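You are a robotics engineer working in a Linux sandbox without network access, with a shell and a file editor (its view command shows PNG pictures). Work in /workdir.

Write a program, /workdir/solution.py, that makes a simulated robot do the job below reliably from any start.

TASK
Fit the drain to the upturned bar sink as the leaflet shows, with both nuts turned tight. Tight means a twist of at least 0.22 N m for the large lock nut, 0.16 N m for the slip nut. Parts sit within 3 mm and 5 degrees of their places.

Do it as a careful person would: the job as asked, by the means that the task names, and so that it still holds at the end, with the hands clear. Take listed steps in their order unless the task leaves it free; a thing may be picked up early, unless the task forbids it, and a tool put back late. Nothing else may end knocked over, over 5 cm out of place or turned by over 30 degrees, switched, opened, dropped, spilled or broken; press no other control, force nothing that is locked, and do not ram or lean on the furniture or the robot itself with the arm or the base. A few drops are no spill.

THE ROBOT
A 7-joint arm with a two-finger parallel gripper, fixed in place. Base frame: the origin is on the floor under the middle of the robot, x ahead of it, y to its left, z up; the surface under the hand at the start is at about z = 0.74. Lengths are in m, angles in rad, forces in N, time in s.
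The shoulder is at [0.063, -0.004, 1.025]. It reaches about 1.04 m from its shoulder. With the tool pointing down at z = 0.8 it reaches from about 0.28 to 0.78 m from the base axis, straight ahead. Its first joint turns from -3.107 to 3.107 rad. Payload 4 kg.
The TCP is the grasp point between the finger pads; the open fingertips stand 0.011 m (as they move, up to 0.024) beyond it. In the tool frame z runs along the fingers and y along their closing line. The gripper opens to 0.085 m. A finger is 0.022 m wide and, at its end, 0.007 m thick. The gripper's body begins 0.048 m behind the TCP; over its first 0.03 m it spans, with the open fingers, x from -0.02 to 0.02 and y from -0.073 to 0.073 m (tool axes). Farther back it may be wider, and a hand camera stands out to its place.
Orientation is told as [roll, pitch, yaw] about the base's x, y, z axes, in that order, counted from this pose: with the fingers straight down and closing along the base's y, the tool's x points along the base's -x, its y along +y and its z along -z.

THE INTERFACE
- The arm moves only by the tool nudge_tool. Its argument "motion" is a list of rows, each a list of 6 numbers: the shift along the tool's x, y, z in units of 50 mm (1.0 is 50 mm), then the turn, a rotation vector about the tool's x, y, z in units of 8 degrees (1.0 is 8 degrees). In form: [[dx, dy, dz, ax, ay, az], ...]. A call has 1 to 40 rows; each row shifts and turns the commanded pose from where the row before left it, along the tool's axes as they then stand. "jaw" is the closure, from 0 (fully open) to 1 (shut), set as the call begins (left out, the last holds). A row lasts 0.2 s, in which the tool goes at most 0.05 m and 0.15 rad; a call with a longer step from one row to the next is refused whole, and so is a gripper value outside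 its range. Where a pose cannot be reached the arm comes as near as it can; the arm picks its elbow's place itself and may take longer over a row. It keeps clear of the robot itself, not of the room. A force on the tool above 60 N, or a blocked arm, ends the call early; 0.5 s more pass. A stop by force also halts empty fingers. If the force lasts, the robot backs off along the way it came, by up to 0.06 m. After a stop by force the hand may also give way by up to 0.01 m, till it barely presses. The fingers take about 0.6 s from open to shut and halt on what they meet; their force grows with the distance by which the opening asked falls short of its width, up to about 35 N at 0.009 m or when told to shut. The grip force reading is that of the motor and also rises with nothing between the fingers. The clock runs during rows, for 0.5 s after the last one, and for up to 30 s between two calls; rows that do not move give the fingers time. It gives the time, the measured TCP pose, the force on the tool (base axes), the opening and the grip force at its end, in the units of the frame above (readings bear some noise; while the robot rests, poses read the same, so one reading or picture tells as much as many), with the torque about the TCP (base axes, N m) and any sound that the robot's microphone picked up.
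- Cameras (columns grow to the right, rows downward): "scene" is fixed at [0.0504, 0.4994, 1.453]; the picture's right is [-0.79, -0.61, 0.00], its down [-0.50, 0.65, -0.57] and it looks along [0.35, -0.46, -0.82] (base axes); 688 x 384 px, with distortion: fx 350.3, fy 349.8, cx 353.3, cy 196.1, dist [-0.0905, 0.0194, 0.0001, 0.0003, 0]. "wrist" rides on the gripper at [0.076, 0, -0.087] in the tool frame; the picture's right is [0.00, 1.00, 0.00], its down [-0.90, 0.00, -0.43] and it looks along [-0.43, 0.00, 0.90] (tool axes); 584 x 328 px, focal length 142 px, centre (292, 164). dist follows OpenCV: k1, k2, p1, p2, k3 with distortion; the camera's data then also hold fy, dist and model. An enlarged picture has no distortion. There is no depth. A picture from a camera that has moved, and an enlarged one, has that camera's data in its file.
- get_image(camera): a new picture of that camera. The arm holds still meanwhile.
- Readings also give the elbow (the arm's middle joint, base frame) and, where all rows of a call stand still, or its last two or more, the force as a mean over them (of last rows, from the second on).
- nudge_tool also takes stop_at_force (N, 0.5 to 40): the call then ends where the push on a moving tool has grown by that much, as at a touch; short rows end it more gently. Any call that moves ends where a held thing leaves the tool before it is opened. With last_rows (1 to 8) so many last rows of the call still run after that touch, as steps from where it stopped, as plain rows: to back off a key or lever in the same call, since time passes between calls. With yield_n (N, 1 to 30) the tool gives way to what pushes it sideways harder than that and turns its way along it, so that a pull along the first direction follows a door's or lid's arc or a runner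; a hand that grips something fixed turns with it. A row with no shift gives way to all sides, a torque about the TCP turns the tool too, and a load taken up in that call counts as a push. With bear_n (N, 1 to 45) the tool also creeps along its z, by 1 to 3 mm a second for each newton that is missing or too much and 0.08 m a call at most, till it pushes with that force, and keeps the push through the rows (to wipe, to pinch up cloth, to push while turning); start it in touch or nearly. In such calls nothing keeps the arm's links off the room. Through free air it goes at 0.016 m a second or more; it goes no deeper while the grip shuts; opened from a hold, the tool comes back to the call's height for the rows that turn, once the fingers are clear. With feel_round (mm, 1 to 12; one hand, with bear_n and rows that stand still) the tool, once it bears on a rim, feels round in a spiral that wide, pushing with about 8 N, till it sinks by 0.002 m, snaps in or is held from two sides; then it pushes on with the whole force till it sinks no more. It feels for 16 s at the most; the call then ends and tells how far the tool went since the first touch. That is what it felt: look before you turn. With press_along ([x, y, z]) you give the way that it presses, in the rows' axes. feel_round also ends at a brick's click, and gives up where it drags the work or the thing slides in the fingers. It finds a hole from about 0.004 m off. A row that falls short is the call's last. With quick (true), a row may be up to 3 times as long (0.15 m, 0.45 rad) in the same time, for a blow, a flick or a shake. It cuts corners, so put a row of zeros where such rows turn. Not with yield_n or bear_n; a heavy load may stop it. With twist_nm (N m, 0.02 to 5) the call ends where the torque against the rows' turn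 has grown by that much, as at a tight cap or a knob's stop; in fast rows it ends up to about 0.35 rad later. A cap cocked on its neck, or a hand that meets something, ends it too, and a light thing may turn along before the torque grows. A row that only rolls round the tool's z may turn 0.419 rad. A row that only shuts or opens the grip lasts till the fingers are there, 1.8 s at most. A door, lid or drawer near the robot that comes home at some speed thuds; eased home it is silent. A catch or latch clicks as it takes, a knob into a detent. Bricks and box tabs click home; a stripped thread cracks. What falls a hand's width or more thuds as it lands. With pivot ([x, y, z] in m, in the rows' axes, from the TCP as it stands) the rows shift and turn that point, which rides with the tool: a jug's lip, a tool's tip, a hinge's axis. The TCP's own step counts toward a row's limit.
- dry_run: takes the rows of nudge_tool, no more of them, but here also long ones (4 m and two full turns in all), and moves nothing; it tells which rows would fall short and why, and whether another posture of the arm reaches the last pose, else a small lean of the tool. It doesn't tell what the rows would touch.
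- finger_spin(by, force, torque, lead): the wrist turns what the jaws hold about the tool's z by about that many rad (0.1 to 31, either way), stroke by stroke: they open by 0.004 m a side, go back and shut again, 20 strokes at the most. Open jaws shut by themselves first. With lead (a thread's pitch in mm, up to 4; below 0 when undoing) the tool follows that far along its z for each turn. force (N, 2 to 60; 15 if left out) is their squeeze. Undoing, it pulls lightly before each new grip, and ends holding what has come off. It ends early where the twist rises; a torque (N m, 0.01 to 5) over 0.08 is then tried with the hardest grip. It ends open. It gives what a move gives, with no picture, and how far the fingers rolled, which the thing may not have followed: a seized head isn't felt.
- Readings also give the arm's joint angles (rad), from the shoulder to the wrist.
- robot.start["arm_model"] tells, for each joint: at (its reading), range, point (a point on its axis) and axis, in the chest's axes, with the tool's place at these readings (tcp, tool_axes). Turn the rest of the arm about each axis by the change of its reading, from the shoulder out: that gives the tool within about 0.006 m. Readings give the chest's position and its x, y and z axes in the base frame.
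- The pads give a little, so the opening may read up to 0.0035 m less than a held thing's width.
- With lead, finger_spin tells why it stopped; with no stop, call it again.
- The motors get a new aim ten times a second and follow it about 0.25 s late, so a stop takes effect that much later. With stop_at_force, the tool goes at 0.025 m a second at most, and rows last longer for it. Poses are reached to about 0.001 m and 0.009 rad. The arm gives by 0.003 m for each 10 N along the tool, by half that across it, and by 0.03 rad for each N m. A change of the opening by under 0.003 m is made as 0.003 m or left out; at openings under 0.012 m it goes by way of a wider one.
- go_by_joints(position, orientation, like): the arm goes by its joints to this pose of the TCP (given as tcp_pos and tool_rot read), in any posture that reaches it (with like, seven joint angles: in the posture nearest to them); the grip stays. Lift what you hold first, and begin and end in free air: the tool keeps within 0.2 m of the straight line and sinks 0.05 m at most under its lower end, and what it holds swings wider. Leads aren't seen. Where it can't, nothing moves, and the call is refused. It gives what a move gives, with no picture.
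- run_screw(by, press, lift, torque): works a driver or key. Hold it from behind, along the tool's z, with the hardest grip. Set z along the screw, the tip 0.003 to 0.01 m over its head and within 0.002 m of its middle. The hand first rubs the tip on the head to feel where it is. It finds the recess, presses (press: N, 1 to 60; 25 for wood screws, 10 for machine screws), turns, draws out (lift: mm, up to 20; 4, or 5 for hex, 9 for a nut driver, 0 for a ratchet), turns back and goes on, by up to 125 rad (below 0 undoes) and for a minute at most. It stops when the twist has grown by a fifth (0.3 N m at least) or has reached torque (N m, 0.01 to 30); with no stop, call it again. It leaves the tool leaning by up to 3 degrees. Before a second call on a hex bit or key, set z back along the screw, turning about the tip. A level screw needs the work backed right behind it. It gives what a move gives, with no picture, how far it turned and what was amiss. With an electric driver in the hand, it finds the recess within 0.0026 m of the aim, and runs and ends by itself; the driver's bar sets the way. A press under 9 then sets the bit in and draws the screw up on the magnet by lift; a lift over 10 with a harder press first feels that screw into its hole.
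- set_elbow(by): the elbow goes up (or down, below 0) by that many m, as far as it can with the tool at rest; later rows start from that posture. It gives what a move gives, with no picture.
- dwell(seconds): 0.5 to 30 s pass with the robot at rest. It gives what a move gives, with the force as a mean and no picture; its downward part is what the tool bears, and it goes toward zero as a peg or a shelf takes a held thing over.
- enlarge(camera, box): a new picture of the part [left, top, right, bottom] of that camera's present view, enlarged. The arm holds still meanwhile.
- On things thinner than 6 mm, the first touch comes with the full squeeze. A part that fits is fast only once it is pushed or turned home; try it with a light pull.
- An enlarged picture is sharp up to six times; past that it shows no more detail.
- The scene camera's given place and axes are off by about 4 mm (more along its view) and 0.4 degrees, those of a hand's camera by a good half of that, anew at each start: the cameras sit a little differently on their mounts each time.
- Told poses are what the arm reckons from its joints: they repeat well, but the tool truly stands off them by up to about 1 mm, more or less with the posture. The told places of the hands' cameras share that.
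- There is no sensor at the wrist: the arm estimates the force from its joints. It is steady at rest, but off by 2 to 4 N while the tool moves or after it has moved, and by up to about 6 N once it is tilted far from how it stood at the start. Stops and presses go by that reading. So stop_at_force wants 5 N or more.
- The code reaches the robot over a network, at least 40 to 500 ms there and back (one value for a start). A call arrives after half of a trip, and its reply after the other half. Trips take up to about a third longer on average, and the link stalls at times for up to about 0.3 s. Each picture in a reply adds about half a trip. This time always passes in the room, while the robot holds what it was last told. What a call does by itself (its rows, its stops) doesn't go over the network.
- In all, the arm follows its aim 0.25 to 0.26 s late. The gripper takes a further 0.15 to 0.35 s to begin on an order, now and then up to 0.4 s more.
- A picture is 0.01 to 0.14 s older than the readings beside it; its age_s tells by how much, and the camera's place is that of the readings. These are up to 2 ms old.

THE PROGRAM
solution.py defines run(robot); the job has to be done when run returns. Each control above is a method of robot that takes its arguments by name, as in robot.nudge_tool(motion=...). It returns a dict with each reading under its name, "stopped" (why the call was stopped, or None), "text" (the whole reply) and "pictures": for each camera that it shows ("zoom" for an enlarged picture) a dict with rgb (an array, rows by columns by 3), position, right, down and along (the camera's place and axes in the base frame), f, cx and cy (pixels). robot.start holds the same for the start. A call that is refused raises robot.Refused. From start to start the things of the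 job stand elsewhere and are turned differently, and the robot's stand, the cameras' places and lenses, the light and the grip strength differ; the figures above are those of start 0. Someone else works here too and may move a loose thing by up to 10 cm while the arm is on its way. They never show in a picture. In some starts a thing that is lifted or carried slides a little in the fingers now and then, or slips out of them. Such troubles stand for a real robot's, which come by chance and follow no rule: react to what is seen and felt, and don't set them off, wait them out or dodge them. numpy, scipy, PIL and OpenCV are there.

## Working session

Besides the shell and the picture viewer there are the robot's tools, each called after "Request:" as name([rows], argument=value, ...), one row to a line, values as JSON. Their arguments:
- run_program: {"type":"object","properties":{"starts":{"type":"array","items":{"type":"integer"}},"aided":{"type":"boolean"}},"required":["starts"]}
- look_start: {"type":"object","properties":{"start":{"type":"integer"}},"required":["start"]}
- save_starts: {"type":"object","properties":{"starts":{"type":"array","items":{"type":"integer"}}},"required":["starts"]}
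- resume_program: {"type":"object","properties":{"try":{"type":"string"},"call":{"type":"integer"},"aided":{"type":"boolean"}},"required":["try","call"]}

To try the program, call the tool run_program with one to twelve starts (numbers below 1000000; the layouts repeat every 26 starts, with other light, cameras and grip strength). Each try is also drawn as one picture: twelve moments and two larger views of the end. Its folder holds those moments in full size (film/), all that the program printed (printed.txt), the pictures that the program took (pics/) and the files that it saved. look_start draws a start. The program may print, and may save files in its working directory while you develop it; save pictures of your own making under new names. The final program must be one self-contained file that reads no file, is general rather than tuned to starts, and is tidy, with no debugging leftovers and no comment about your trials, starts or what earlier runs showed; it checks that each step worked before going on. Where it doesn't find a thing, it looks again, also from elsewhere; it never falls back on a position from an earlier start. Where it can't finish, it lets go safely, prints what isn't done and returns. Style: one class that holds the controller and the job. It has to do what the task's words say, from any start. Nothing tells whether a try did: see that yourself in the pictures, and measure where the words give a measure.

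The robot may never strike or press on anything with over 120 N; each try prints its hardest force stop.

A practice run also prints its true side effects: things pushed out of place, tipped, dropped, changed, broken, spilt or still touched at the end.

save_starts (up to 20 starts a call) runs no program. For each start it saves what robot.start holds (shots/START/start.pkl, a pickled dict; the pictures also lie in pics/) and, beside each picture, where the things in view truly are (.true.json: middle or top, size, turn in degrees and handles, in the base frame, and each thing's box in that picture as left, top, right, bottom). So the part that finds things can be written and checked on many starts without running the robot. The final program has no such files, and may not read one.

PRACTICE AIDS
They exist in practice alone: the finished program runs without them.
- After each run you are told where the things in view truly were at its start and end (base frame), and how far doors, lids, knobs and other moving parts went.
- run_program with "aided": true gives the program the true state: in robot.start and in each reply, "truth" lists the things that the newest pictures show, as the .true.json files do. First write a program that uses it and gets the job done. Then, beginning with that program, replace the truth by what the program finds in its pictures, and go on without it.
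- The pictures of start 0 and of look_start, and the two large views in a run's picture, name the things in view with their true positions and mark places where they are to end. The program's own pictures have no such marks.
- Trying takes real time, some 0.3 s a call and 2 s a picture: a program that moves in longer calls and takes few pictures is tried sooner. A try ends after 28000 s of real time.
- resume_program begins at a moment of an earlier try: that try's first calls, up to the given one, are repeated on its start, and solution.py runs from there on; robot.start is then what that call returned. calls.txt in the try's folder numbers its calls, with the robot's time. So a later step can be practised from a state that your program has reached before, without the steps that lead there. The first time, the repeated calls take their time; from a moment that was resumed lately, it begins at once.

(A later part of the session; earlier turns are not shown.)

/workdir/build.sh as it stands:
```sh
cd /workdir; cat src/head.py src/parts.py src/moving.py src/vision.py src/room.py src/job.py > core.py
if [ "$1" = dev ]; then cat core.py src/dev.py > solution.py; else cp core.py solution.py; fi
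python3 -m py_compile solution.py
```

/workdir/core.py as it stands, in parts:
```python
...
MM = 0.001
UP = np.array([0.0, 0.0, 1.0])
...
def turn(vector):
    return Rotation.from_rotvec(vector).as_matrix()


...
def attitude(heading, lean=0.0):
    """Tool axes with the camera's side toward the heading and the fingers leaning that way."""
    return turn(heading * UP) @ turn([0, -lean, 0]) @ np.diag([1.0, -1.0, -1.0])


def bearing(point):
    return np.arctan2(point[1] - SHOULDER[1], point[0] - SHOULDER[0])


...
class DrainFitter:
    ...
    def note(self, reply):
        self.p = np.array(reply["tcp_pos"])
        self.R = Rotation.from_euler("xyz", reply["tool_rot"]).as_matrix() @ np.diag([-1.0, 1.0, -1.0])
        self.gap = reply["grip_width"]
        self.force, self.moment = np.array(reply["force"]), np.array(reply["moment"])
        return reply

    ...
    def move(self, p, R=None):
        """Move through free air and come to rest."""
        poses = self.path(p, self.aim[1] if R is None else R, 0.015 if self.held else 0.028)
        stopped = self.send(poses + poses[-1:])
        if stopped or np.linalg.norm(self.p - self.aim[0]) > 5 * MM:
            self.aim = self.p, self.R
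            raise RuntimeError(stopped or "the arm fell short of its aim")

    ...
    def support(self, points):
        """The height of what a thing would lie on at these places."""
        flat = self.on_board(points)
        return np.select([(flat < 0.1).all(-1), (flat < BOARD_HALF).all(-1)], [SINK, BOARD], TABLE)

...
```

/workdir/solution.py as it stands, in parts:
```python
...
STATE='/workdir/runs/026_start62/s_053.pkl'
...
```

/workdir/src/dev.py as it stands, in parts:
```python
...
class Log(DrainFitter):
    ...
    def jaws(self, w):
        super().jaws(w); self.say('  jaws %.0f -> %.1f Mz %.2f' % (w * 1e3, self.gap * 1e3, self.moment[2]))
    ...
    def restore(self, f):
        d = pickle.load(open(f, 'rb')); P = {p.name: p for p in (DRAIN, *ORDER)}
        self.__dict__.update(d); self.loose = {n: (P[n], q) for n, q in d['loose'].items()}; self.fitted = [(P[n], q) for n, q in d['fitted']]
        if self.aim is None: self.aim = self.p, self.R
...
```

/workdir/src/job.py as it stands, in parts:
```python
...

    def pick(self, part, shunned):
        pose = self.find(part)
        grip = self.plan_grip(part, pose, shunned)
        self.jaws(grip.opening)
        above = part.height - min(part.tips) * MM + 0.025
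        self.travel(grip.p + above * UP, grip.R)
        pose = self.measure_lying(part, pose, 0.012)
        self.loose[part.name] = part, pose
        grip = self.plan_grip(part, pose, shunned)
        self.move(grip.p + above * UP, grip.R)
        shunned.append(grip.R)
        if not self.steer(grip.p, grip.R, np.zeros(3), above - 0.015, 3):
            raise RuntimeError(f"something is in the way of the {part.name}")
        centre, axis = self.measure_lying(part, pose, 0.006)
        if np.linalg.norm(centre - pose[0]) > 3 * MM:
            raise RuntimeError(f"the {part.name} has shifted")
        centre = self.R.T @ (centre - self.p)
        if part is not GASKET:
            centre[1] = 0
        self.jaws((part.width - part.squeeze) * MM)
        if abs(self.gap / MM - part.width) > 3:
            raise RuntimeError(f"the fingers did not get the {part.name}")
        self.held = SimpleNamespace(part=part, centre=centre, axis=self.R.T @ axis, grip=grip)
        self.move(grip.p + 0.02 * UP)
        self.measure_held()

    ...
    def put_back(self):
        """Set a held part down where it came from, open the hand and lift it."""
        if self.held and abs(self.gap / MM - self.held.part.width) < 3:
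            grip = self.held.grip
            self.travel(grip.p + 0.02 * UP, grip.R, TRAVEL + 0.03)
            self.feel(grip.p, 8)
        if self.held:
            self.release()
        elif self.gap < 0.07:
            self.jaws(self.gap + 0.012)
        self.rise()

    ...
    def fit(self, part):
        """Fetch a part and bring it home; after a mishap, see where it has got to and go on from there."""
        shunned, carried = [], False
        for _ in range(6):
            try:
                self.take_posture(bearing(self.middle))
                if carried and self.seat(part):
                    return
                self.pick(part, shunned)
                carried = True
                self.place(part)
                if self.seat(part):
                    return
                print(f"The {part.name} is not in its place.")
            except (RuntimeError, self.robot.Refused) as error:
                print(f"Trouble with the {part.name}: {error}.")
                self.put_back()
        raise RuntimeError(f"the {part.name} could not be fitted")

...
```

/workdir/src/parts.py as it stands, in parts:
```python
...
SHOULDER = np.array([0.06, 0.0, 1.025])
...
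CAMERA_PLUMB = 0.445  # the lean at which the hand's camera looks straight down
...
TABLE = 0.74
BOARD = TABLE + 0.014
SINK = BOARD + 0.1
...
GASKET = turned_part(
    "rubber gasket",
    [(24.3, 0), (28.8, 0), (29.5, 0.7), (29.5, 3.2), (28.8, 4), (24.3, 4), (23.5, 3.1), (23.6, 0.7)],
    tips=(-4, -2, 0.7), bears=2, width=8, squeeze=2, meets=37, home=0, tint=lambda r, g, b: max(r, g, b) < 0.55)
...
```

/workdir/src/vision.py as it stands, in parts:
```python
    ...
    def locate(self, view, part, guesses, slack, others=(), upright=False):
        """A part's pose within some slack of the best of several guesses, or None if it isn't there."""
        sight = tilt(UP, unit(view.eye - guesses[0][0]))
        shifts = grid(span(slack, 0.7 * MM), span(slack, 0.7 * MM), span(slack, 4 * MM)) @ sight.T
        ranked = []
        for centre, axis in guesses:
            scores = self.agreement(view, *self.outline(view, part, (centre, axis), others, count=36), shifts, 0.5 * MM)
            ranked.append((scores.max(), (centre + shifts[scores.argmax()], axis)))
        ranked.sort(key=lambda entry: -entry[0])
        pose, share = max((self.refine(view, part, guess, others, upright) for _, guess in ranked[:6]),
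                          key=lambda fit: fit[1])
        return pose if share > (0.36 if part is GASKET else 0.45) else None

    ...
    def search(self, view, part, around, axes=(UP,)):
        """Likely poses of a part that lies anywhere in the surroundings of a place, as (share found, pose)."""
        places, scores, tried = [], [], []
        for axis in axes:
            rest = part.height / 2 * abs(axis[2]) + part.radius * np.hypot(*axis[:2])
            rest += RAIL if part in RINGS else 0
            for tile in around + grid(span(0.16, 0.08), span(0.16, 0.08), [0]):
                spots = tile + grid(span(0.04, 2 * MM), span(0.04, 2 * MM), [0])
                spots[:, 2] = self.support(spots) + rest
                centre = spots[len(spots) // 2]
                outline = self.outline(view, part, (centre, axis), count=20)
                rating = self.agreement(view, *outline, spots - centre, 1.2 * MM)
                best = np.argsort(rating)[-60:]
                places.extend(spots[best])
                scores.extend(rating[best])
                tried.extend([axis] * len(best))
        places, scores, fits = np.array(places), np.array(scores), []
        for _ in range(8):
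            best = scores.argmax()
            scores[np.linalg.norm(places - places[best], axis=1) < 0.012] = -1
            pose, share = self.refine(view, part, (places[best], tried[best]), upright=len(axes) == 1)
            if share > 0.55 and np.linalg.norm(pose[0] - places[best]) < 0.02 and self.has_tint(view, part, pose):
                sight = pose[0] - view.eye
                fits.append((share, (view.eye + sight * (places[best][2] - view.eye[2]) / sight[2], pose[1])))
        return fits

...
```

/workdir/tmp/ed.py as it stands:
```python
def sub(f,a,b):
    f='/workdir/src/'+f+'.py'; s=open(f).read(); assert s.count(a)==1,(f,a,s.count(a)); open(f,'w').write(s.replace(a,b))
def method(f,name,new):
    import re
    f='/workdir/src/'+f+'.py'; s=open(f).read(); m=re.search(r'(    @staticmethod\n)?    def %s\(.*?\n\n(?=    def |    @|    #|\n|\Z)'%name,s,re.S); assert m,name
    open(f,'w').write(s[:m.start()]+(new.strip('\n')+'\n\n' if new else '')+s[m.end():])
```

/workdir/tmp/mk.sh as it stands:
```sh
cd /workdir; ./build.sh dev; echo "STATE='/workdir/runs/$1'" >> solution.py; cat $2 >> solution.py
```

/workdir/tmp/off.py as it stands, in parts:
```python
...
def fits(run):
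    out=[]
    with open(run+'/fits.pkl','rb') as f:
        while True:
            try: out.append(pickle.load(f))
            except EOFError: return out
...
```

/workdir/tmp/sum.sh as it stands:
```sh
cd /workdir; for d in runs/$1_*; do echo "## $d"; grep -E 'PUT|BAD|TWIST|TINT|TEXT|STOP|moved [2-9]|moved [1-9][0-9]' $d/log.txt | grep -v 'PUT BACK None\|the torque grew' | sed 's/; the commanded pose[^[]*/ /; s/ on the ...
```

```bash
cd /workdir; cat > tmp/e.py <<'EOF'
from ed import *
sub('vision','(0.36 if part is GASKET else 0.45)','(0.36 if part is GASKET else 0.5)')
sub('vision','''                sight = pose[0] - view.eye
                fits.append((share, (view.eye + sight * (places[best][2] - view.eye[2]) / sight[2], pose[1])))
''','''                sight, rest = pose[0] - view.eye, places[best][2] - self.support(places[best])
                for level in (SINK, BOARD, TABLE):
                    centre = view.eye + sight * (level + rest - view.eye[2]) / sight[2]
                    if self.support(centre) >= level:
                        break
                fits.append((share, (centre, pose[1])))
''')
sub('job','''            self.jaws((part.width - part.squeeze) * MM)
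            pitch =''','''            self.grip(part)
            pitch =''')
sub('job','''        self.jaws((part.width - part.squeeze) * MM)
        if abs(self.gap / MM - part.width) > 3:
            raise RuntimeError(f"the fingers did not get the {part.name}")
        self.held =''','''        self.grip(part)
        self.held =''')
sub('job','''    def pick(self, part, shunned):''','''    def holds(self, part):
        return abs(self.gap / MM - part.width) < 3

    def grip(self, part):
        self.jaws((part.width - part.squeeze) * MM)
        if not self.holds(part):
            raise RuntimeError(f"the fingers did not get the {part.name}")

    def pick(self, part, shunned):''')
sub('job','''        if abs(self.gap / MM - part.width) > 3:
            raise RuntimeError(f"the {part.name} slipped''','''        if not self.holds(part):
            raise RuntimeError(f"the {part.name} slipped''')
sub('job','if self.held and abs(self.gap / MM - self.held.part.width) < 3:','if self.held and self.holds(self.held.part):')
sub('job','for _ in range(6):','for _ in range(8):')
EOF
python3 tmp/e.py; ./build.sh dev; cat tmp/layouts.txt | head -40
```

```text
0 [0.3702, 0.2729, 1.1294] [0.05 0.5  1.45] (384, 688, 3) (328, 584, 3) 142.5 [0.0, 0.0001, 1.0248]
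     collared washer [0.7, 0.213, 0.761] [0.037, 0.037, 0.014] -73.0 [0.754, 0.768]
     fiber ring [0.595, -0.165, 0.763] [0.059, 0.059, 0.002] 90.0 [0.762, 0.764]
     flanged tailpiece [0.505, 0.265, 0.791] [0.037, 0.037, 0.075] 90.0 [0.754, 0.829]
     large lock nut [0.507, -0.129, 0.76] [0.058, 0.058, 0.012] 68.0 [0.754, 0.766]
     leaflet [0.323, 0.038, 0.873] [0.42, 0.193, 0.265] 90.0 [0.74, 1.005]
     rubber gasket [0.685, -0.165, 0.764] [0.059, 0.059, 0.004] 90.0 [0.762, 0.766]
     slip nut [0.672, 0.289, 0.761] [0.048, 0.048, 0.015] -45.0 [0.754, 0.769]
     upturned bar sink [0.595, 0.05, 0.822] [0.25, 0.25, 0.137] 90.0 [0.754, 0.891]
1 [0.2264, -0.2999, 1.1519] [ 0.4  -0.5   1.45] (384, 688, 3) (328, 584, 3) 142.5 [-0.0, 0.0001, 1.0248]
     collared washer [0.518, -0.525, 0.761] [0.037, 0.037, 0.014] 12.0 [0.754, 0.768]
     fiber ring [0.605, -0.035, 0.763] [0.059, 0.059, 0.002] -90.0 [0.762, 0.764]
     flanged tailpiece [0.748, -0.431, 0.791] [0.037, 0.037, 0.075] 14.0 [0.754, 0.829]
     large lock nut [0.723, -0.057, 0.76] [0.058, 0.058, 0.012] -29.0 [0.754, 0.766]
     rubber gasket [0.515, -0.035, 0.764] [0.059, 0.059, 0.004] -90.0 [0.762, 0.766]
     slip nut [0.622, -0.526, 0.761] [0.048, 0.048, 0.015] 36.0 [0.754, 0.769]
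2 [0.4094, 0.0896, 1.1258] [0.05 0.65 1.45] (384, 688, 3) (328, 584, 3) 142.5 [0.0, 0.0, 1.0248]
     collared washer [0.532, 0.374, 0.761] [0.037, 0.037, 0.014] -94.0 [0.754, 0.768]
     fiber ring [0.645, -0.115, 0.763] [0.059, 0.059, 0.002] 90.0 [0.762, 0.764]
     flanged tailpiece [0.555, 0.315, 0.791] [0.037, 0.037, 0.075] 90.0 [0.754, 0.829]
     large lock nut [0.53, -0.093, 0.76] [0.058, 0.058, 0.012] 131.0 [0.754, 0.766]
     leaflet [0.371, 0.078, 0.873] [0.42, 0.193, 0.265] 89.0 [0.74, 1.005]
     rubber gasket [0.735, -0.115, 0.764] [0.059, 0.059, 0.004] 90.0 [0.762, 0.766]
     sink drain board [0.645, 0.1, 0.752] [0.58, 0.29, 0.024] 90.0 [0.74, 0.764]
     slip nut [0.643, 0.271, 0.761] [0.048, 0.048, 0.015] 49.0 [0.754, 0.769]
     upturned bar sink [0.645, 0.1, 0.822] [0.25, 0.25, 0.137] 90.0 [0.754, 0.891]
3 [0.29, -0.3031, 1.1061] [ 0.4  -0.65  1.45] (384, 688, 3) (328, 584, 3) 142.5 [0.0001, -0.0, 1.0249]
     collared washer [0.575, -0.388, 0.761] [0.037, 0.037, 0.014] -54.0 [0.754, 0.768]
     fiber ring [0.655, 0.015, 0.763] [0.059, 0.059, 0.002] -90.0 [0.762, 0.764]
     flanged tailpiece [0.678, -0.375, 0.791] [0.037, 0.037, 0.075] 165.0 [0.754, 0.829]
     large lock nut [0.745, 0.015, 0.76] [0.058, 0.058, 0.012] -90.0 [0.754, 0.766]
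     rubber gasket [0.565, 0.015, 0.764] [0.059, 0.059, 0.004] -90.0 [0.762, 0.766]
     slip nut [0.618, -0.484, 0.761] [0.048, 0.048, 0.015] -24.0 [0.754, 0.769]
4 [0.2766, -0.2547, 1.1464] [ 0.22 -0.5   1.45] (384, 688, 3) (328, 584, 3) 142.5 [-0.0, 0.0, 1.0248]
     collared washer [0.484, -0.478, 0.761] [0.037, 0.037, 0.014] -28.0 [0.754, 0.768]
     fiber ring [0.605, -0.085, 0.763] [0.059, 0.059, 0.002] -90.0 [0.762, 0.764]
     flanged tailpiece [0.695, -0.515, 0.791] [0.037, 0.037, 0.075] -90.0 [0.754, 0.829]
     large lock nut [0.695, -0.085, 0.76] [0.058, 0.058, 0.012] -90.0 [0.754, 0.766]
     rubber gasket [0.515, -0.085, 0.764] [0.059, 0.059, 0.004] -90.0 [0.762, 0.766]
     slip nut [0.591, -0.488, 0.761] [0.048, 0.048, 0.015] -108.0 [0.754, 0.769]
```

Request:
run_program(starts=[81,83,84,85,90,91,96,98,99,101,102,92], aided=true)

```text
start 81: the program ran to its end; ended at 786 s after 401 calls; force stops 0; side effects: none; picture: runs/032_start81/film.png
truly, at the start (base frame, m): rubber gasket middle [0.565, 0.015, 0.764], turned -90.0 degrees; fiber ring middle [0.655, 0.015, 0.763], turned -90.0 degrees; collared washer middle [0.575, -0.388, 0.761], turned -54.0 degrees; flanged tailpiece middle [0.678, -0.375, 0.791], turned 165.0 degrees; large lock nut middle [0.745, 0.015, 0.76], turned -90.0 degrees; slip nut middle [0.618, -0.484, 0.761], turned -24.0 degrees; upturned bar sink middle [0.655, -0.2, 0.822], turned -90.0 degrees
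truly, at the end (base frame, m): rubber gasket middle [0.655, -0.199, 0.856], turned -116.0 degrees; fiber ring middle [0.654, -0.2, 0.859], turned 171.0 degrees; flanged tailpiece middle [0.655, -0.2, 0.93], turned -163.0 degrees; large lock nut middle [0.655, -0.2, 0.866], turned -128.0 degrees; slip nut middle [0.655, -0.2, 0.89], turned -5.0 degrees; upturned bar sink middle [0.655, -0.2, 0.822], turned -91.0 degrees; sink drain board middle [0.655, -0.2, 0.752], turned -90.0 degrees; leaflet middle [0.93, -0.2, 0.873], turned -90.0 degrees
The drain is fitted and both nuts are tight.

start 83: the program ran to its end; ended at 724 s after 342 calls; force stops 0; side effects: none; picture: runs/032_start83/film.png
truly, at the start (base frame, m): rubber gasket middle [0.735, -0.115, 0.764], turned 90.0 degrees; fiber ring middle [0.645, -0.115, 0.763], turned 90.0 degrees; collared washer middle [0.577, 0.358, 0.761], turned -99.0 degrees; flanged tailpiece middle [0.568, 0.272, 0.791], turned 44.0 degrees; large lock nut middle [0.555, -0.115, 0.76], turned 90.0 degrees; slip nut middle [0.672, 0.386, 0.761], turned -85.0 degrees; leaflet middle [0.379, 0.112, 0.873], turned 92.0 degrees; upturned bar sink middle [0.645, 0.1, 0.822], turned 90.0 degrees; sink drain board middle [0.645, 0.1, 0.752], turned 90.0 degrees
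truly, at the end (base frame, m): rubber gasket middle [0.644, 0.1, 0.856], turned 95.0 degrees; fiber ring middle [0.645, 0.099, 0.859], turned -177.0 degrees; flanged tailpiece middle [0.645, 0.1, 0.93], turned 2.0 degrees; large lock nut middle [0.645, 0.1, 0.866], turned 108.0 degrees; slip nut middle [0.645, 0.1, 0.89], turned -102.0 degrees; upturned bar sink middle [0.645, 0.1, 0.822], turned 89.0 degrees; sink drain board middle [0.645, 0.1, 0.752], turned 90.0 degrees; leaflet middle [0.379, 0.112, 0.873], turned 92.0 degrees
Trouble with the collared washer: the collared washer is no longer where it was.
The drain is fitted and both nuts are tight.

start 84: the program ran to its end; ended at 906 s after 408 calls; force stops 0; side effects: none; picture: runs/032_start84/film.png
truly, at the start (base frame, m): rubber gasket middle [0.515, 0.015, 0.764], turned -90.0 degrees; fiber ring middle [0.605, 0.015, 0.763], turned -90.0 degrees; collared washer middle [0.514, -0.469, 0.761], turned 116.0 degrees; flanged tailpiece middle [0.73, -0.377, 0.791], turned -114.0 degrees; large lock nut middle [0.695, 0.015, 0.76], turned -90.0 degrees; slip nut middle [0.596, -0.374, 0.761], turned -164.0 degrees
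truly, at the end (base frame, m): rubber gasket middle [0.605, -0.2, 0.856], turned -111.0 degrees; fiber ring middle [0.605, -0.201, 0.859], turned 161.0 degrees; flanged tailpiece middle [0.605, -0.201, 0.93], turned -105.0 degrees; large lock nut middle [0.606, -0.201, 0.866], turned -132.0 degrees; slip nut middle [0.606, -0.201, 0.89], turned -107.0 degrees; upturned bar sink middle [0.606, -0.201, 0.822], turned -91.0 degrees; sink drain board middle [0.606, -0.201, 0.752], turned -90.0 degrees; leaflet middle [0.875, -0.168, 0.873], turned -91.0 degrees
The drain is fitted and both nuts are tight.

start 85: the program ran to its end; ended at 120 s after 69 calls; force stops 0; side effects: none; picture: runs/032_start85/film.png
truly, at the start (base frame, m): rubber gasket middle [0.515, 0.015, 0.764], turned -90.0 degrees; fiber ring middle [0.605, 0.015, 0.763], turned -90.0 degrees; collared washer middle [0.505, -0.368, 0.761], turned -153.0 degrees; flanged tailpiece middle [0.66, -0.42, 0.791], turned -103.0 degrees; large lock nut middle [0.695, 0.015, 0.76], turned -90.0 degrees; slip nut middle [0.589, -0.389, 0.761], turned 158.0 degrees
truly, at the end (base frame, m): rubber gasket middle [0.604, -0.2, 0.856], turned -111.0 degrees; fiber ring middle [0.605, 0.015, 0.763], turned -90.0 degrees; collared washer middle [0.505, -0.368, 0.761], turned -153.0 degrees; flanged tailpiece middle [0.66, -0.42, 0.791], turned -103.0 degrees; large lock nut middle [0.695, 0.015, 0.76], turned -90.0 degrees; slip nut middle [0.589, -0.389, 0.761], turned 158.0 degrees; upturned bar sink middle [0.605, -0.2, 0.822], turned -90.0 degrees; sink drain board middle [0.605, -0.2, 0.752], turned -90.0 degrees; leaflet middle [0.88, -0.2, 0.873], turned -90.0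 degrees
Trouble with the fiber ring: it found no way there; nothing moved.
Trouble with the fiber ring: it found no way there; nothing moved.
Trouble with the fiber ring: it found no way there; nothing moved.
Trouble with the fiber ring: it found no way there; nothing moved.
Trouble with the fiber ring: it found no way there; nothing moved.
Trouble with the fiber ring: it found no way there; nothing moved.
Trouble with the fiber ring: it found no way there; nothing moved.
Trouble with the fiber ring: it found no way there; nothing moved.
Stopped: the fiber ring could not be fitted. Not done: fiber ring, lock nut, collared washer, tailpiece, slip nut

start 90: the program ran to its end; ended at 192 s after 99 calls; force stops 0; side effects: none; picture: runs/032_start90/film.png
truly, at the start (base frame, m): rubber gasket middle [0.515, -0.035, 0.764], turned -90.0 degrees; fiber ring middle [0.605, -0.035, 0.763], turned -90.0 degrees; collared washer middle [0.515, -0.465, 0.761], turned -90.0 degrees; flanged tailpiece middle [0.663, -0.443, 0.791], turned 44.0 degrees; large lock nut middle [0.695, -0.035, 0.76], turned -90.0 degrees; slip nut middle [0.595, -0.525, 0.761], turned 71.0 degrees
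truly, at the end (base frame, m): rubber gasket middle [0.605, -0.25, 0.856], turned -113.0 degrees; fiber ring middle [0.605, -0.251, 0.859], turned -25.0 degrees; collared washer middle [0.515, -0.465, 0.761], turned -90.0 degrees; flanged tailpiece middle [0.663, -0.443, 0.791], turned 44.0 degrees; large lock nut middle [0.695, -0.035, 0.76], turned -90.0 degrees; slip nut middle [0.595, -0.525, 0.761], turned 71.0 degrees; upturned bar sink middle [0.605, -0.25, 0.822], turned -90.0 degrees; sink drain board middle [0.605, -0.25, 0.752], turned -90.0 degrees; leaflet middle [0.879, -0.257, 0.873], turned -88.0 degrees
Trouble with the lock nut: it found no way there; nothing moved.
Trouble with the lock nut: it found no way there; nothing moved.
Trouble with the lock nut: it found no way there; nothing moved.
Trouble with the lock nut: it found no way there; nothing moved.
Trouble with the lock nut: it found no way there; nothing moved.
Trouble with the lock nut: it found no way there; nothing moved.
Trouble with the lock nut: it found no way there; nothing moved.
Trouble with the lock nut: it found no way there; nothing moved.
Stopped: the lock nut could not be fitted. Not done: lock nut, collared washer, tailpiece, slip nut

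start 91: the program ran to its end; ended at 649 s after 321 calls; force stops 0; side effects: none; picture: runs/032_start91/film.png
truly, at the start (base frame, m): rubber gasket middle [0.515, -0.035, 0.764], turned -90.0 degrees; fiber ring middle [0.605, -0.035, 0.763], turned -90.0 degrees; collared washer middle [0.521, -0.481, 0.761], turned -135.0 degrees; flanged tailpiece middle [0.746, -0.408, 0.791], turned 179.0 degrees; large lock nut middle [0.69, -0.057, 0.76], turned -23.0 degrees; slip nut middle [0.585, -0.49, 0.761], turned 2.0 degrees
truly, at the end (base frame, m): rubber gasket middle [0.605, -0.249, 0.856], turned -115.0 degrees; fiber ring middle [0.605, -0.249, 0.859], turned -26.0 degrees; flanged tailpiece middle [0.604, -0.249, 0.93], turned 177.0 degrees; large lock nut middle [0.605, -0.249, 0.866], turned -70.0 degrees; slip nut middle [0.605, -0.249, 0.89], turned 18.0 degrees; upturned bar sink middle [0.605, -0.249, 0.822], turned -91.0 degrees; sink drain board middle [0.605, -0.25, 0.752], turned -90.0 degrees; leaflet middle [0.884, -0.255, 0.873], turned -89.0 degrees
The drain is fitted and both nuts are tight.

start 96: the program ran to its end; ended at 651 s after 328 calls; force stops 0; side effects: none; picture: runs/032_start96/film.png
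truly, at the start (base frame, m): rubber gasket middle [0.735, -0.115, 0.764], turned 90.0 degrees; fiber ring middle [0.645, -0.115, 0.763], turned 90.0 degrees; collared washer middle [0.673, 0.321, 0.761], turned -83.0 degrees; flanged tailpiece middle [0.562, 0.282, 0.791], turned -91.0 degrees; large lock nut middle [0.555, -0.115, 0.76], turned 90.0 degrees; slip nut middle [0.535, 0.388, 0.761], turned 38.0 degrees; leaflet middle [0.375, 0.026, 0.873], turned 91.0 degrees
truly, at the end (base frame, m): rubber gasket middle [0.645, 0.099, 0.856], turned 100.0 degrees; fiber ring middle [0.644, 0.1, 0.859], turned -169.0 degrees; flanged tailpiece middle [0.645, 0.099, 0.93], turned -122.0 degrees; large lock nut middle [0.644, 0.099, 0.866], turned 107.0 degrees; slip nut middle [0.644, 0.099, 0.89], turned 7.0 degrees; upturned bar sink middle [0.644, 0.099, 0.822], turned 89.0 degrees; sink drain board middle [0.645, 0.1, 0.752], turned 90.0 degrees; leaflet middle [0.375, 0.026, 0.873], turned 91.0 degrees
The drain is fitted and both nuts are tight.

start 98: the program ran to its end; ended at 797 s after 423 calls; force stops 0; side effects: none; picture: runs/032_start98/film.png
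truly, at the start (base frame, m): rubber gasket middle [0.515, 0.015, 0.764], turned -90.0 degrees; fiber ring middle [0.605, 0.015, 0.763], turned -90.0 degrees; collared washer middle [0.517, -0.485, 0.761], turned 121.0 degrees; flanged tailpiece middle [0.725, -0.417, 0.791], turned -111.0 degrees; large lock nut middle [0.72, 0.014, 0.76], turned -139.0 degrees; slip nut middle [0.634, -0.438, 0.761], turned 150.0 degrees; upturned bar sink middle [0.605, -0.2, 0.822], turned -90.0 degrees; sink drain board middle [0.605, -0.2, 0.752], turned -90.0 degrees
truly, at the end (base frame, m): rubber gasket middle [0.606, -0.199, 0.856], turned -116.0 degrees; fiber ring middle [0.606, -0.2, 0.859], turned 161.0 degrees; flanged tailpiece middle [0.606, -0.199, 0.93], turned -99.0 degrees; large lock nut middle [0.606, -0.2, 0.866], turned 145.0 degrees; slip nut middle [0.606, -0.2, 0.89], turned 154.0 degrees; upturned bar sink middle [0.606, -0.2, 0.822], turned -91.0 degrees; sink drain board middle [0.606, -0.2, 0.752], turned -90.0 degrees; leaflet middle [0.88, -0.2, 0.873], turned -90.0 degrees
The drain is fitted and both nuts are tight.

start 99: the program ran to its end; ended at 782 s after 328 calls; force stops 0; side effects: none; picture: runs/032_start99/film.png
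truly, at the start (base frame, m): rubber gasket middle [0.515, 0.065, 0.764], turned -90.0 degrees; fiber ring middle [0.605, 0.065, 0.763], turned -90.0 degrees; collared washer middle [0.525, -0.328, 0.761], turned -123.0 degrees; flanged tailpiece middle [0.695, -0.365, 0.791], turned -90.0 degrees; large lock nut middle [0.697, 0.027, 0.76], turned 23.0 degrees; slip nut middle [0.59, -0.408, 0.761], turned 83.0 degrees
truly, at the end (base frame, m): rubber gasket middle [0.604, -0.15, 0.856], turned -107.0 degrees; fiber ring middle [0.605, -0.15, 0.859], turned 172.0 degrees; flanged tailpiece middle [0.605, -0.15, 0.93], turned -71.0 degrees; large lock nut middle [0.605, -0.15, 0.866], turned -36.0 degrees; slip nut middle [0.605, -0.15, 0.89], turned 107.0 degrees; upturned bar sink middle [0.605, -0.15, 0.822], turned -91.0 degrees; sink drain board middle [0.605, -0.15, 0.752], turned -90.0 degrees; leaflet middle [0.872, -0.144, 0.873], turned -89.0 degrees
The drain is fitted and both nuts are tight.

start 101: the program ran to its end; ended at 685 s after 311 calls; force stops 0; side effects: none; picture: runs/032_start101/film.png
truly, at the start (base frame, m): rubber gasket middle [0.515, -0.085, 0.764], turned -90.0 degrees; fiber ring middle [0.605, -0.085, 0.763], turned -90.0 degrees; collared washer middle [0.485, -0.469, 0.761], turned 107.0 degrees; flanged tailpiece middle [0.618, -0.47, 0.791], turned 151.0 degrees; large lock nut middle [0.695, -0.085, 0.76], turned -90.0 degrees; slip nut middle [0.604, -0.553, 0.761], turned -164.0 degrees; upturned bar sink middle [0.605, -0.3, 0.822], turned -90.0 degrees
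truly, at the end (base frame, m): rubber gasket middle [0.605, -0.301, 0.856], turned -120.0 degrees; fiber ring middle [0.605, -0.3, 0.859], turned -32.0 degrees; flanged tailpiece middle [0.605, -0.3, 0.93], turned -171.0 degrees; large lock nut middle [0.605, -0.3, 0.866], turned -111.0 degrees; slip nut middle [0.605, -0.3, 0.89], turned -139.0 degrees; upturned bar sink middle [0.605, -0.3, 0.822], turned -91.0 degrees; sink drain board middle [0.605, -0.3, 0.752], turned -90.0 degrees; leaflet middle [0.874, -0.269, 0.873], turned -91.0 degrees
The drain is fitted and both nuts are tight.

start 102: the program ran to its end; ended at 861 s after 434 calls; force stops 0; side effects: none; picture: runs/032_start102/film.png
truly, at the start (base frame, m): rubber gasket middle [0.515, 0.015, 0.764], turned -90.0 degrees; fiber ring middle [0.605, 0.015, 0.763], turned -90.0 degrees; collared washer middle [0.528, -0.425, 0.761], turned 87.0 degrees; flanged tailpiece middle [0.72, -0.362, 0.791], turned -117.0 degrees; large lock nut middle [0.682, 0.001, 0.76], turned -172.0 degrees; slip nut middle [0.616, -0.483, 0.761], turned -77.0 degrees; upturned bar sink middle [0.605, -0.2, 0.822], turned -90.0 degrees; sink drain board middle [0.605, -0.2, 0.752], turned -90.0 degrees
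truly, at the end (base frame, m): rubber gasket middle [0.605, -0.2, 0.856], turned -113.0 degrees; fiber ring middle [0.605, -0.2, 0.859], turned 168.0 degrees; flanged tailpiece middle [0.605, -0.2, 0.93], turned -101.0 degrees; large lock nut middle [0.605, -0.2, 0.866], turned 162.0 degrees; slip nut middle [0.605, -0.2, 0.89], turned -58.0 degrees; upturned bar sink middle [0.605, -0.2, 0.822], turned -91.0 degrees; sink drain board middle [0.605, -0.2, 0.752], turned -90.0 degrees; leaflet middle [0.881, -0.204, 0.873], turned -89.0 degrees
Trouble with the rubber gasket: the rubber gasket is not seen in the fingers.
The drain is fitted and both nuts are tight.

start 92: the program ran to its end; ended at 815 s after 415 calls; force stops 0; side effects: none; picture: runs/032_start92/film.png
truly, at the start (base frame, m): rubber gasket middle [0.515, -0.085, 0.764], turned -90.0 degrees; fiber ring middle [0.605, -0.085, 0.763], turned -90.0 degrees; collared washer middle [0.602, -0.462, 0.761], turned 92.0 degrees; flanged tailpiece middle [0.68, -0.472, 0.791], turned -167.0 degrees; large lock nut middle [0.726, -0.116, 0.76], turned -109.0 degrees; slip nut middle [0.631, -0.6, 0.757], turned 145.0 degrees; upturned bar sink middle [0.605, -0.3, 0.822], turned -90.0 degrees
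truly, at the end (base frame, m): rubber gasket middle [0.606, -0.3, 0.856], turned -121.0 degrees; fiber ring middle [0.605, -0.301, 0.859], turned -31.0 degrees; flanged tailpiece middle [0.605, -0.3, 0.93], turned -141.0 degrees; large lock nut middle [0.605, -0.3, 0.866], turned -94.0 degrees; slip nut middle [0.605, -0.3, 0.89], turned 165.0 degrees; upturned bar sink middle [0.605, -0.3, 0.822], turned -91.0 degrees; sink drain board middle [0.605, -0.3, 0.752], turned -90.0 degrees; leaflet middle [0.877, -0.316, 0.873], turned -89.0 degrees
The drain is fitted and both nuts are tight.
```

```bash
cd /workdir
tail -22 runs/032_start85/log.txt | cut -c1-170; tail -14 runs/032_start85/calls.txt; ls runs/032_start85 runs/032_start90 | grep -v '^v_'; tail -14 runs/032_start90/log.txt | cut -c1-170; tail -8 runs/032_start90/calls.txt; grep -n "take_posture" src/*.py
```

```text
 43    96   held [-0.5, -24.9, 19.0] [0.1, -0.1] gap 8.1 moved 0.3
 45    97   loc drain OK  0.77 [604.7, -201.5, 872.7] d [0.2, -0.5, 0.1] slant 0.0
 47   100   loc rubber gasket OK  0.67 [604.6, -201.5, 905.4] d [0.3, -0.0, 0.1] slant 0.2
 47   100   held [-0.2, -25.0, 18.8] [0.2, -0.1] gap 8.1 moved 0.3
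 51   105   steer err [-0.43, -0.48, 0.23] F [0.1, -0.4, 0.2]
 52   106   jaws 22 -> 21.6 Mz -0.03
 55   109   loc rubber gasket OK  0.56 [604.1, -201.3, 856.2] d [-0.5, -0.2, 0.2] slant 3.2
 55   109 ===== fiber ring
 56   112 PUT BACK it found no way there; nothing moved {'rubbe': [0.604, -0.2, 0.856], 'fiber': [0.605, 0.015, 0.763], 'colla': [0.505, -0.368, 0.761], 'flang': [0.66, -
 57   114   jaws 34 -> 33.6 Mz -0.21
 57   114 PUT BACK it found no way there; nothing moved {'rubbe': [0.604, -0.2, 0.856], 'fiber': [0.605, 0.015, 0.763], 'colla': [0.505, -0.368, 0.761], 'flang': [0.66, -
 58   115   jaws 46 -> 45.6 Mz -0.21
 58   115 PUT BACK it found no way there; nothing moved {'rubbe': [0.604, -0.2, 0.856], 'fiber': [0.605, 0.015, 0.763], 'colla': [0.505, -0.368, 0.761], 'flang': [0.66, -
 59   117   jaws 58 -> 57.6 Mz -0.22
 59   117 PUT BACK it found no way there; nothing moved {'rubbe': [0.604, -0.2, 0.856], 'fiber': [0.605, 0.015, 0.763], 'colla': [0.505, -0.368, 0.761], 'flang': [0.66, -
 60   118   jaws 70 -> 69.6 Mz -0.22
 60   118 PUT BACK it found no way there; nothing moved {'rubbe': [0.604, -0.2, 0.856], 'fiber': [0.605, 0.015, 0.763], 'colla': [0.505, -0.368, 0.761], 'flang': [0.66, -
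 61   120   jaws 82 -> 81.6 Mz -0.22
 61   120 PUT BACK it found no way there; nothing moved {'rubbe': [0.604, -0.2, 0.856], 'fiber': [0.605, 0.015, 0.763], 'colla': [0.505, -0.368, 0.761], 'flang': [0.66, -
 61   120 PUT BACK it found no way there; nothing moved {'rubbe': [0.604, -0.2, 0.856], 'fiber': [0.605, 0.015, 0.763], 'colla': [0.505, -0.368, 0.761], 'flang': [0.66, -
 61   120 PUT BACK it found no way there; nothing moved {'rubbe': [0.604, -0.2, 0.856], 'fiber': [0.605, 0.015, 0.763], 'colla': [0.505, -0.368, 0.761], 'flang': [0.66, -
 61   120 PUT BACK None {'rubbe': [0.604, -0.2, 0.856], 'fiber': [0.605, 0.015, 0.763], 'colla': [0.505, -0.368, 0.761], 'flang': [0.66, -0.42, 0.791], 'large': [0.695, 0
48 101.6 s nudge_tool
49 102.6 s nudge_tool
50 103.7 s nudge_tool
51 104.7 s nudge_tool
52 106.1 s nudge_tool
53 107.4 s nudge_tool
54 108.6 s nudge_tool
55 108.7 s enlarge
56 112.1 s nudge_tool
57 113.5 s nudge_tool
58 115.0 s nudge_tool
59 116.6 s nudge_tool
60 118.1 s nudge_tool
61 119.5 s nudge_tool
runs/032_start85:
calls.txt
film
film.png
fits.pkl
log.txt
pics
printed.txt
s_021.pkl
s_053.pkl
s_055.pkl
solution.py

runs/032_start90:
calls.txt
film
film.png
fits.pkl
log.txt
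pics
printed.txt
s_021.pkl
s_053.pkl
s_055.pkl
s_088.pkl
s_090.pkl
solution.py
 85   178   steer err [0.41, -0.14, -0.55] F [-0.7, -0.4, -0.1]
 86   181   feel False off [0.04, -0.07, 0.01] F [-0.2, -0.1, 0.5]
 87   182   jaws 73 -> 72.8 Mz 0.21
 90   185   loc fiber ring OK  0.79 [604.7, -251.1, 859.1] d [0.0, -0.7, 0.1] slant 0.7
 90   185 ===== lock nut
 91   189 PUT BACK it found no way there; nothing moved {'rubbe': [0.605, -0.25, 0.856], 'fiber': [0.605, -0.251, 0.859], 'colla': [0.515, -0.465, 0.761], 'flang': [0.663
 91   189 PUT BACK it found no way there; nothing moved {'rubbe': [0.605, -0.25, 0.856], 'fiber': [0.605, -0.251, 0.859], 'colla': [0.515, -0.465, 0.761], 'flang': [0.663
 91   189 PUT BACK it found no way there; nothing moved {'rubbe': [0.605, -0.25, 0.856], 'fiber': [0.605, -0.251, 0.859], 'colla': [0.515, -0.465, 0.761], 'flang': [0.663
 91   189 PUT BACK it found no way there; nothing moved {'rubbe': [0.605, -0.25, 0.856], 'fiber': [0.605, -0.251, 0.859], 'colla': [0.515, -0.465, 0.761], 'flang': [0.663
 91   189 PUT BACK it found no way there; nothing moved {'rubbe': [0.605, -0.25, 0.856], 'fiber': [0.605, -0.251, 0.859], 'colla': [0.515, -0.465, 0.761], 'flang': [0.663
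 91   189 PUT BACK it found no way there; nothing moved {'rubbe': [0.605, -0.25, 0.856], 'fiber': [0.605, -0.251, 0.859], 'colla': [0.515, -0.465, 0.761], 'flang': [0.663
 91   189 PUT BACK it found no way there; nothing moved {'rubbe': [0.605, -0.25, 0.856], 'fiber': [0.605, -0.251, 0.859], 'colla': [0.515, -0.465, 0.761], 'flang': [0.663
 91   189 PUT BACK it found no way there; nothing moved {'rubbe': [0.605, -0.25, 0.856], 'fiber': [0.605, -0.251, 0.859], 'colla': [0.515, -0.465, 0.761], 'flang': [0.663
 91   189 PUT BACK None {'rubbe': [0.605, -0.25, 0.856], 'fiber': [0.605, -0.251, 0.859], 'colla': [0.515, -0.465, 0.761], 'flang': [0.663, -0.443, 0.791], 'large': [0.69
84 177.0 s nudge_tool
85 178.3 s nudge_tool
86 180.9 s nudge_tool
87 182.5 s nudge_tool
88 183.9 s nudge_tool
89 185.1 s nudge_tool
90 185.4 s enlarge
91 189.0 s nudge_tool
src/job.py:13:            self.take_posture(toward)
src/job.py:307:                self.take_posture(bearing(self.middle))
src/moving.py:86:    def take_posture(self, toward):
```

```bash
cd /workdir; sh tmp/sum.sh 032 | grep -v "TWIST False\|found no way" | cut -c1-170
```

```text
## runs/032_start101
122   234   STOP stopped in row 13: the force [0.6053, -0.3001, 0.888] [-1.0, 0.9, 0.7] [-0.23, 0.1, 0.1] 0.0564
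160   357   TWIST True .. 0.48/31/56.1 1.27/39/56.4
304   674   TWIST True 0.86/19/46.5 1.21/30/46.8
## runs/032_start102
 38    92   STOP stopped in row 2: the held thing left the tool [0.5148, 0.0418, 0.7901] [0.5, -1.1, 0.5] [0.29, 0.11, -0.05] 0.0067
 40    94   held [1.5, 26.8, 37.8] [-4.7, -0.1] gap 6.7 moved 15.1
 43   101   loc rubber gasket BAD 0.17 [577.1, -153.2, 909.2] d [7.6, -2.8, -3.6] slant 22.3
 43   101 PUT BACK the rubber gasket is not seen in the fingers
 55   130   NO TINT rubber gasket
 57   134   loc rubber gasket BAD 0.31 [596.1, -205.8, 852.4] d [-8.8, -5.6, -3.6] slant 19.0
179   343   STOP stopped in row 12: the force [0.6052, -0.2006, 0.8873] [0.4, 0.7, 0.4] [-0.25, 0.21, -0.24] 0.0573
228   477   TWIST True .. 0.60/25/56.0 0.80/22/56.3
427   850   TWIST True .. 0.58/28/46.4 0.67/30/46.7
## runs/032_start81
112   220   held [0.0, -0.6, 21.9] [0.0, 0.1] gap 56.2 moved 6.3
121   233   STOP stopped in row 13: the force [0.6545, -0.2009, 0.8939] [-0.5, 1.4, -0.2] [-0.46, -0.25, 0.18] 0.0562
158   357   TWIST True .. 0.81/22/56.2 0.77/20/56.2
394   776   TWIST True .. 0.49/18/46.4 0.84/20/46.4
## runs/032_start83
125   234   held [-0.1, 0.5, 19.1] [0.1, 0.0] gap 56.0 moved 3.3
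134   247   STOP stopped in row 13: the force [0.6449, 0.1001, 0.8907] [-1.7, 1.1, 1.3] [-0.09, -0.34, 0.29] 0.056
172   370   TWIST True .. 0.85/28/56.0 0.85/34/56.0
193   418   loc collared washer BAD 0.35 [576.1, 359.1, 763.8] d [-0.2, 2.5, -4.4] slant 27.9
193   418 PUT BACK the collared washer is no longer where it was
335   714   TWIST True .. 0.75/28/46.4 0.94/36/46.7
## runs/032_start84
170   401   TWIST True 0.59/24/56.0 0.51/28/56.0
194   444   held [0.2, 0.2, 14.2] [0.6, -0.8] gap 35.6 moved 4.9
401   894   TWIST True .. 0.67/20/46.5 0.65/22/46.8
## runs/032_start85
## runs/032_start90
## runs/032_start91
 44    95   held [0.6, 25.0, 14.5] [0.3, 0.6] gap 7.7 moved 4.8
122   217   STOP stopped in row 13: the force [0.6055, -0.2496, 0.8877] [0.7, -1.0, 0.2] [0.22, 0.04, 0.09] 0.0568
158   334   TWIST True 0.63/26/55.9 0.82/30/55.9
255   490   held [-0.9, -0.1, 23.0] [9.1, 0.3] gap 46.4 moved 6.4
314   639   TWIST True .. 0.46/27/46.4 0.59/33/46.4
## runs/032_start92
121   238   STOP stopped in row 13: the force [0.6053, -0.3002, 0.8877] [0.4, 1.6, 0.5] [-0.15, 0.03, 0.0] 0.0581
159   358   TWIST True .. 0.57/30/58.1 0.61/37/58.1
408   804   TWIST True .. 0.51/22/46.4 0.80/29/46.4
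## runs/032_start96
133   237   STOP stopped in row 13: the force [0.6444, 0.0996, 0.8871] [1.8, -2.1, 0.3] [0.33, 0.31, -0.02] 0.0564
177   358   TWIST True .. 0.53/26/56.1 0.67/27/56.1
321   641   TWIST True 0.68/22/47.2 0.95/21/47.5
## runs/032_start98
122   234   STOP stopped in row 12: the force [0.6058, -0.2001, 0.8871] [0.7, -0.8, 1.2] [0.01, 0.02, 0.07] 0.0577
161   357   TWIST True .. 0.73/38/56.3 1.39/42/56.3
416   787   TWIST True .. 0.89/27/47.6 0.96/27/48.1
## runs/032_start99
133   287   STOP stopped in row 12: the force [0.6051, -0.1505, 0.8877] [-0.9, -1.1, 2.0] [0.17, -0.02, -0.02] 0.056
170   412   TWIST True .. 0.57/27/56.0 0.60/34/56.3
321   768   TWIST True .. 0.62/25/47.6 0.54/23/47.6
```

```bash
cd /workdir; sed -n '/===== rubber/,/===== fiber/p' runs/032_start102/log.txt | cut -c1-200 | head -40; echo; sed -n '/===== coll/,/===== tail/p' runs/032_start83/log.txt | cut -c1-260 | head -20; grep survey runs/032_start83/log.txt | head -3
cat > tmp/j1.py <<'EOF'

def run(robot):
    o = Log(robot); o.restore(STATE); o.aim = o.p, o.R
    print({k: v for k, v in robot.start.items() if k in ('tcp_pos', 'tool_rot')}, [(k, v) for k, v in robot.start.items() if 'joint' in k or 'elbow' in k])
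    toward = bearing(o.middle)
    p, R = SHOULDER + turn(toward * UP) @ [0.35, 0, 0.175], attitude(toward, CAMERA_PLUMB)
    angles = Rotation.from_matrix(R @ np.diag([-1.0, 1.0, -1.0])).as_euler("xyz")
    def go(tag):
        try:
            r = robot.go_by_joints(position=p.tolist(), orientation=angles.tolist(), like=[float(toward), 0, 0, 1.5, 0, 1.2, 0])
            print(tag, r['text'][:600]); o.note(r); o.aim = p, R
        except robot.Refused as e:
            print(tag, 'refused', e)
    go('direct')
    o.move(p, R); print(o.last['text'])
    go('there')
EOF
tmp/mk.sh 032_start85/s_055.pkl tmp/j1.py
```

```text
 21    58 ===== rubber gasket
 25    67   jaws 85 -> 85.1 Mz -0.21
 27    70 survey {'lock ': [683.0, -0.0, 760.0], 'fiber': [606.0, 14.0, 763.0], 'rubbe': [515.0, 15.0, 764.0]}
 27    70 grip rubber gasket [514.6, 39.9, 782.2] open 22 swing 0.0 lean 0
 28    76   jaws 22 -> 22.4 Mz 0.08
 31    81   loc rubber gasket OK  0.77 [515.0, 14.9, 764.6] d [-0.4, 0.1, 0.6] slant 0.2
 31    81 grip rubber gasket [514.3, 40.1, 787.6] open 22 swing 0.0 lean 0
 36    90   steer err [0.42, -0.68, -0.11] F [0.7, 0.0, 0.6]
 37    90   loc rubber gasket OK  0.77 [515.1, 14.6, 764.5] d [-0.0, -0.3, -0.2] slant 0.1
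 38    92   STOP stopped in row 2: the held thing left the tool; the commanded pose is now the measured one [0.5148, 0.0418, 0.7901] [0.5, -1.1, 0.5] [0.29, 0.11, -0.05] 0.0067
 38    92   jaws 6 -> 6.7 Mz -0.05
 40    94   loc rubber gasket OK  0.53 [517.0, 13.5, 769.8] d [2.0, -2.0, -14.9] slant 4.8
 40    94   held [1.5, 26.8, 37.8] [-4.7, -0.1] gap 6.7 moved 15.1
 43   101   loc rubber gasket BAD 0.17 [577.1, -153.2, 909.2] d [7.6, -2.8, -3.6] slant 22.3
 43   101 PUT BACK the rubber gasket is not seen in the fingers {'rubbe': [0.515, 0.011, 0.764], 'fiber': [0.605, 0.015, 0.763], 'colla': [0.528, -0.425, 0.761], 'flang': [0.72, -0.362, 0.791], 'large
 47   115   feel False off [-0.18, -0.38, 2.19] F [-0.6, -1.0, 5.1]
 48   117   jaws 22 -> 22.1 Mz -0.09
 55   130   loc rubber gasket OK  0.55 [597.3, -197.7, 854.8] d [-7.5, 2.5, -1.2] slant 32.7
 55   130   NO TINT rubber gasket
 57   134   loc rubber gasket BAD 0.31 [596.1, -205.8, 852.4] d [-8.8, -5.6, -3.6] slant 19.0
 58   137   jaws 85 -> 85.1 Mz -0.18
 61   142 survey {'lock ': [683.0, -0.0, 760.0], 'fiber': [606.0, 14.0, 763.0], 'rubbe': [515.0, 12.0, 764.0]}
 61   142 grip rubber gasket [515.9, -13.6, 782.2] open 22 swing 0.0 lean 0
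 62   148   jaws 22 -> 21.8 Mz -0.02
 65   152   loc rubber gasket OK  0.71 [515.2, 11.2, 764.4] d [-0.0, -0.4, 0.4] slant 0.3
 65   152 grip rubber gasket [515.9, -14.0, 782.8] open 22 swing 0.0 lean 0
 70   161   steer err [-0.34, 0.62, 0.54] F [0.4, 0.9, 0.8]
 71   161   loc rubber gasket OK  0.68 [515.4, 11.5, 764.4] d [0.0, 0.3, -0.2] slant 0.2
 72   163   jaws 6 -> 8.0 Mz 0.01
 74   164   loc rubber gasket OK  0.63 [515.1, 11.3, 785.1] d [-0.4, 0.4, 1.1] slant 0.3
 74   164   held [-0.0, -25.2, 17.7] [-0.0, 0.2] gap 8.0 moved 1.3
 77   172   loc rubber gasket OK  0.64 [570.0, -149.9, 912.6] d [0.4, 0.3, 0.0] slant 0.2
 77   172   held [0.3, -25.6, 17.7] [0.1, 0.2] gap 8.0 moved 0.5
 79   174   loc drain OK  0.83 [605.3, -200.6, 872.8] d [0.4, -0.4, 0.2] slant 0.0
 81   176   loc rubber gasket OK  0.64 [604.9, -200.9, 904.9] d [0.1, 0.1, 0.2] slant 0.2
 81   176   held [0.3, -25.7, 17.5] [0.1, 0.3] gap 8.0 moved 0.3
 85   181   steer err [0.19, -0.18, 0.26] F [0.9, -0.5, 0.3]
 86   183   jaws 22 -> 22.4 Mz -0.11
 89   185   loc rubber gasket OK  0.58 [605.3, -200.6, 870.9] d [0.5, -0.4, 14.9] slant 16.7
 90   188   jaws 41 -> 41.6 Mz -0.19

177   376 ===== collared washer
181   386   jaws 85 -> 85.1 Mz 0.13
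183   389 survey {}
184   392   jaws 85 -> 85.1 Mz -0.07
186   394 survey {}
187   400   jaws 85 -> 85.1 Mz 0.04
189   405 survey {'slip ': [670.0, 386.0, 762.0], 'tailp': [567.0, 271.0, 792.0], 'colla': [576.0, 357.0, 768.0]}
189   405 grip collared washer [583.1, 351.5, 785.6] open 51 swing 1.3 lean 0
190   412   jaws 51 -> 51.1 Mz -0.07
193   418   loc collared washer BAD 0.35 [576.1, 359.1, 763.8] d [-0.2, 2.5, -4.4] slant 27.9
193   418 PUT BACK the collared washer is no longer where it was {'rubbe': [0.644, 0.1, 0.856], 'fiber': [0.645, 0.1, 0.859], 'colla': [0.577, 0.358, 0.761], 'flang': [0.568, 0.272, 0.791], 'large': [0.645, 0.1, 0.866], 'slip ': [0.672, 0.386, 0.761], 'leafl':
194   420   jaws 63 -> 63.3 Mz 0.25
199   431   jaws 85 -> 85.1 Mz -0.18
201   434 survey {'slip ': [670.0, 386.0, 762.0], 'tailp': [567.0, 272.0, 792.0], 'colla': [575.0, 358.0, 761.0]}
201   434 grip collared washer [575.3, 358.0, 780.3] open 51 swing 0.1 lean 0
202   438   jaws 51 -> 51.1 Mz 0.07
205   443   loc collared washer OK  0.81 [576.4, 357.8, 761.2] d [1.1, -0.2, 0.2] slant 0.2
205   443 grip collared washer [576.4, 357.7, 780.5] open 51 swing 0.1 lean 0
210   451   steer err [0.01, -0.74, -0.86] F [-0.1, 0.5, 2.4]
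211   451   loc collared washer OK  0.85 [576.5, 357.9, 761.6] d [0.1, 0.2, 0.5] slant 0.0
 19    48 survey {'slip ': [670.0, 386.0, 762.0], 'tailp': [567.0, 272.0, 792.0]}
 22    56 survey {'lock ': [554.0, -115.0, 760.0], 'fiber': [644.0, -115.0, 763.0], 'rubbe': [734.0, -114.0, 764.0]}
 28    69 survey {'lock ': [554.0, -115.0, 760.0], 'rubbe': [734.0, -115.0, 764.0], 'fiber': [644.0, -115.0, 763.0]}
```

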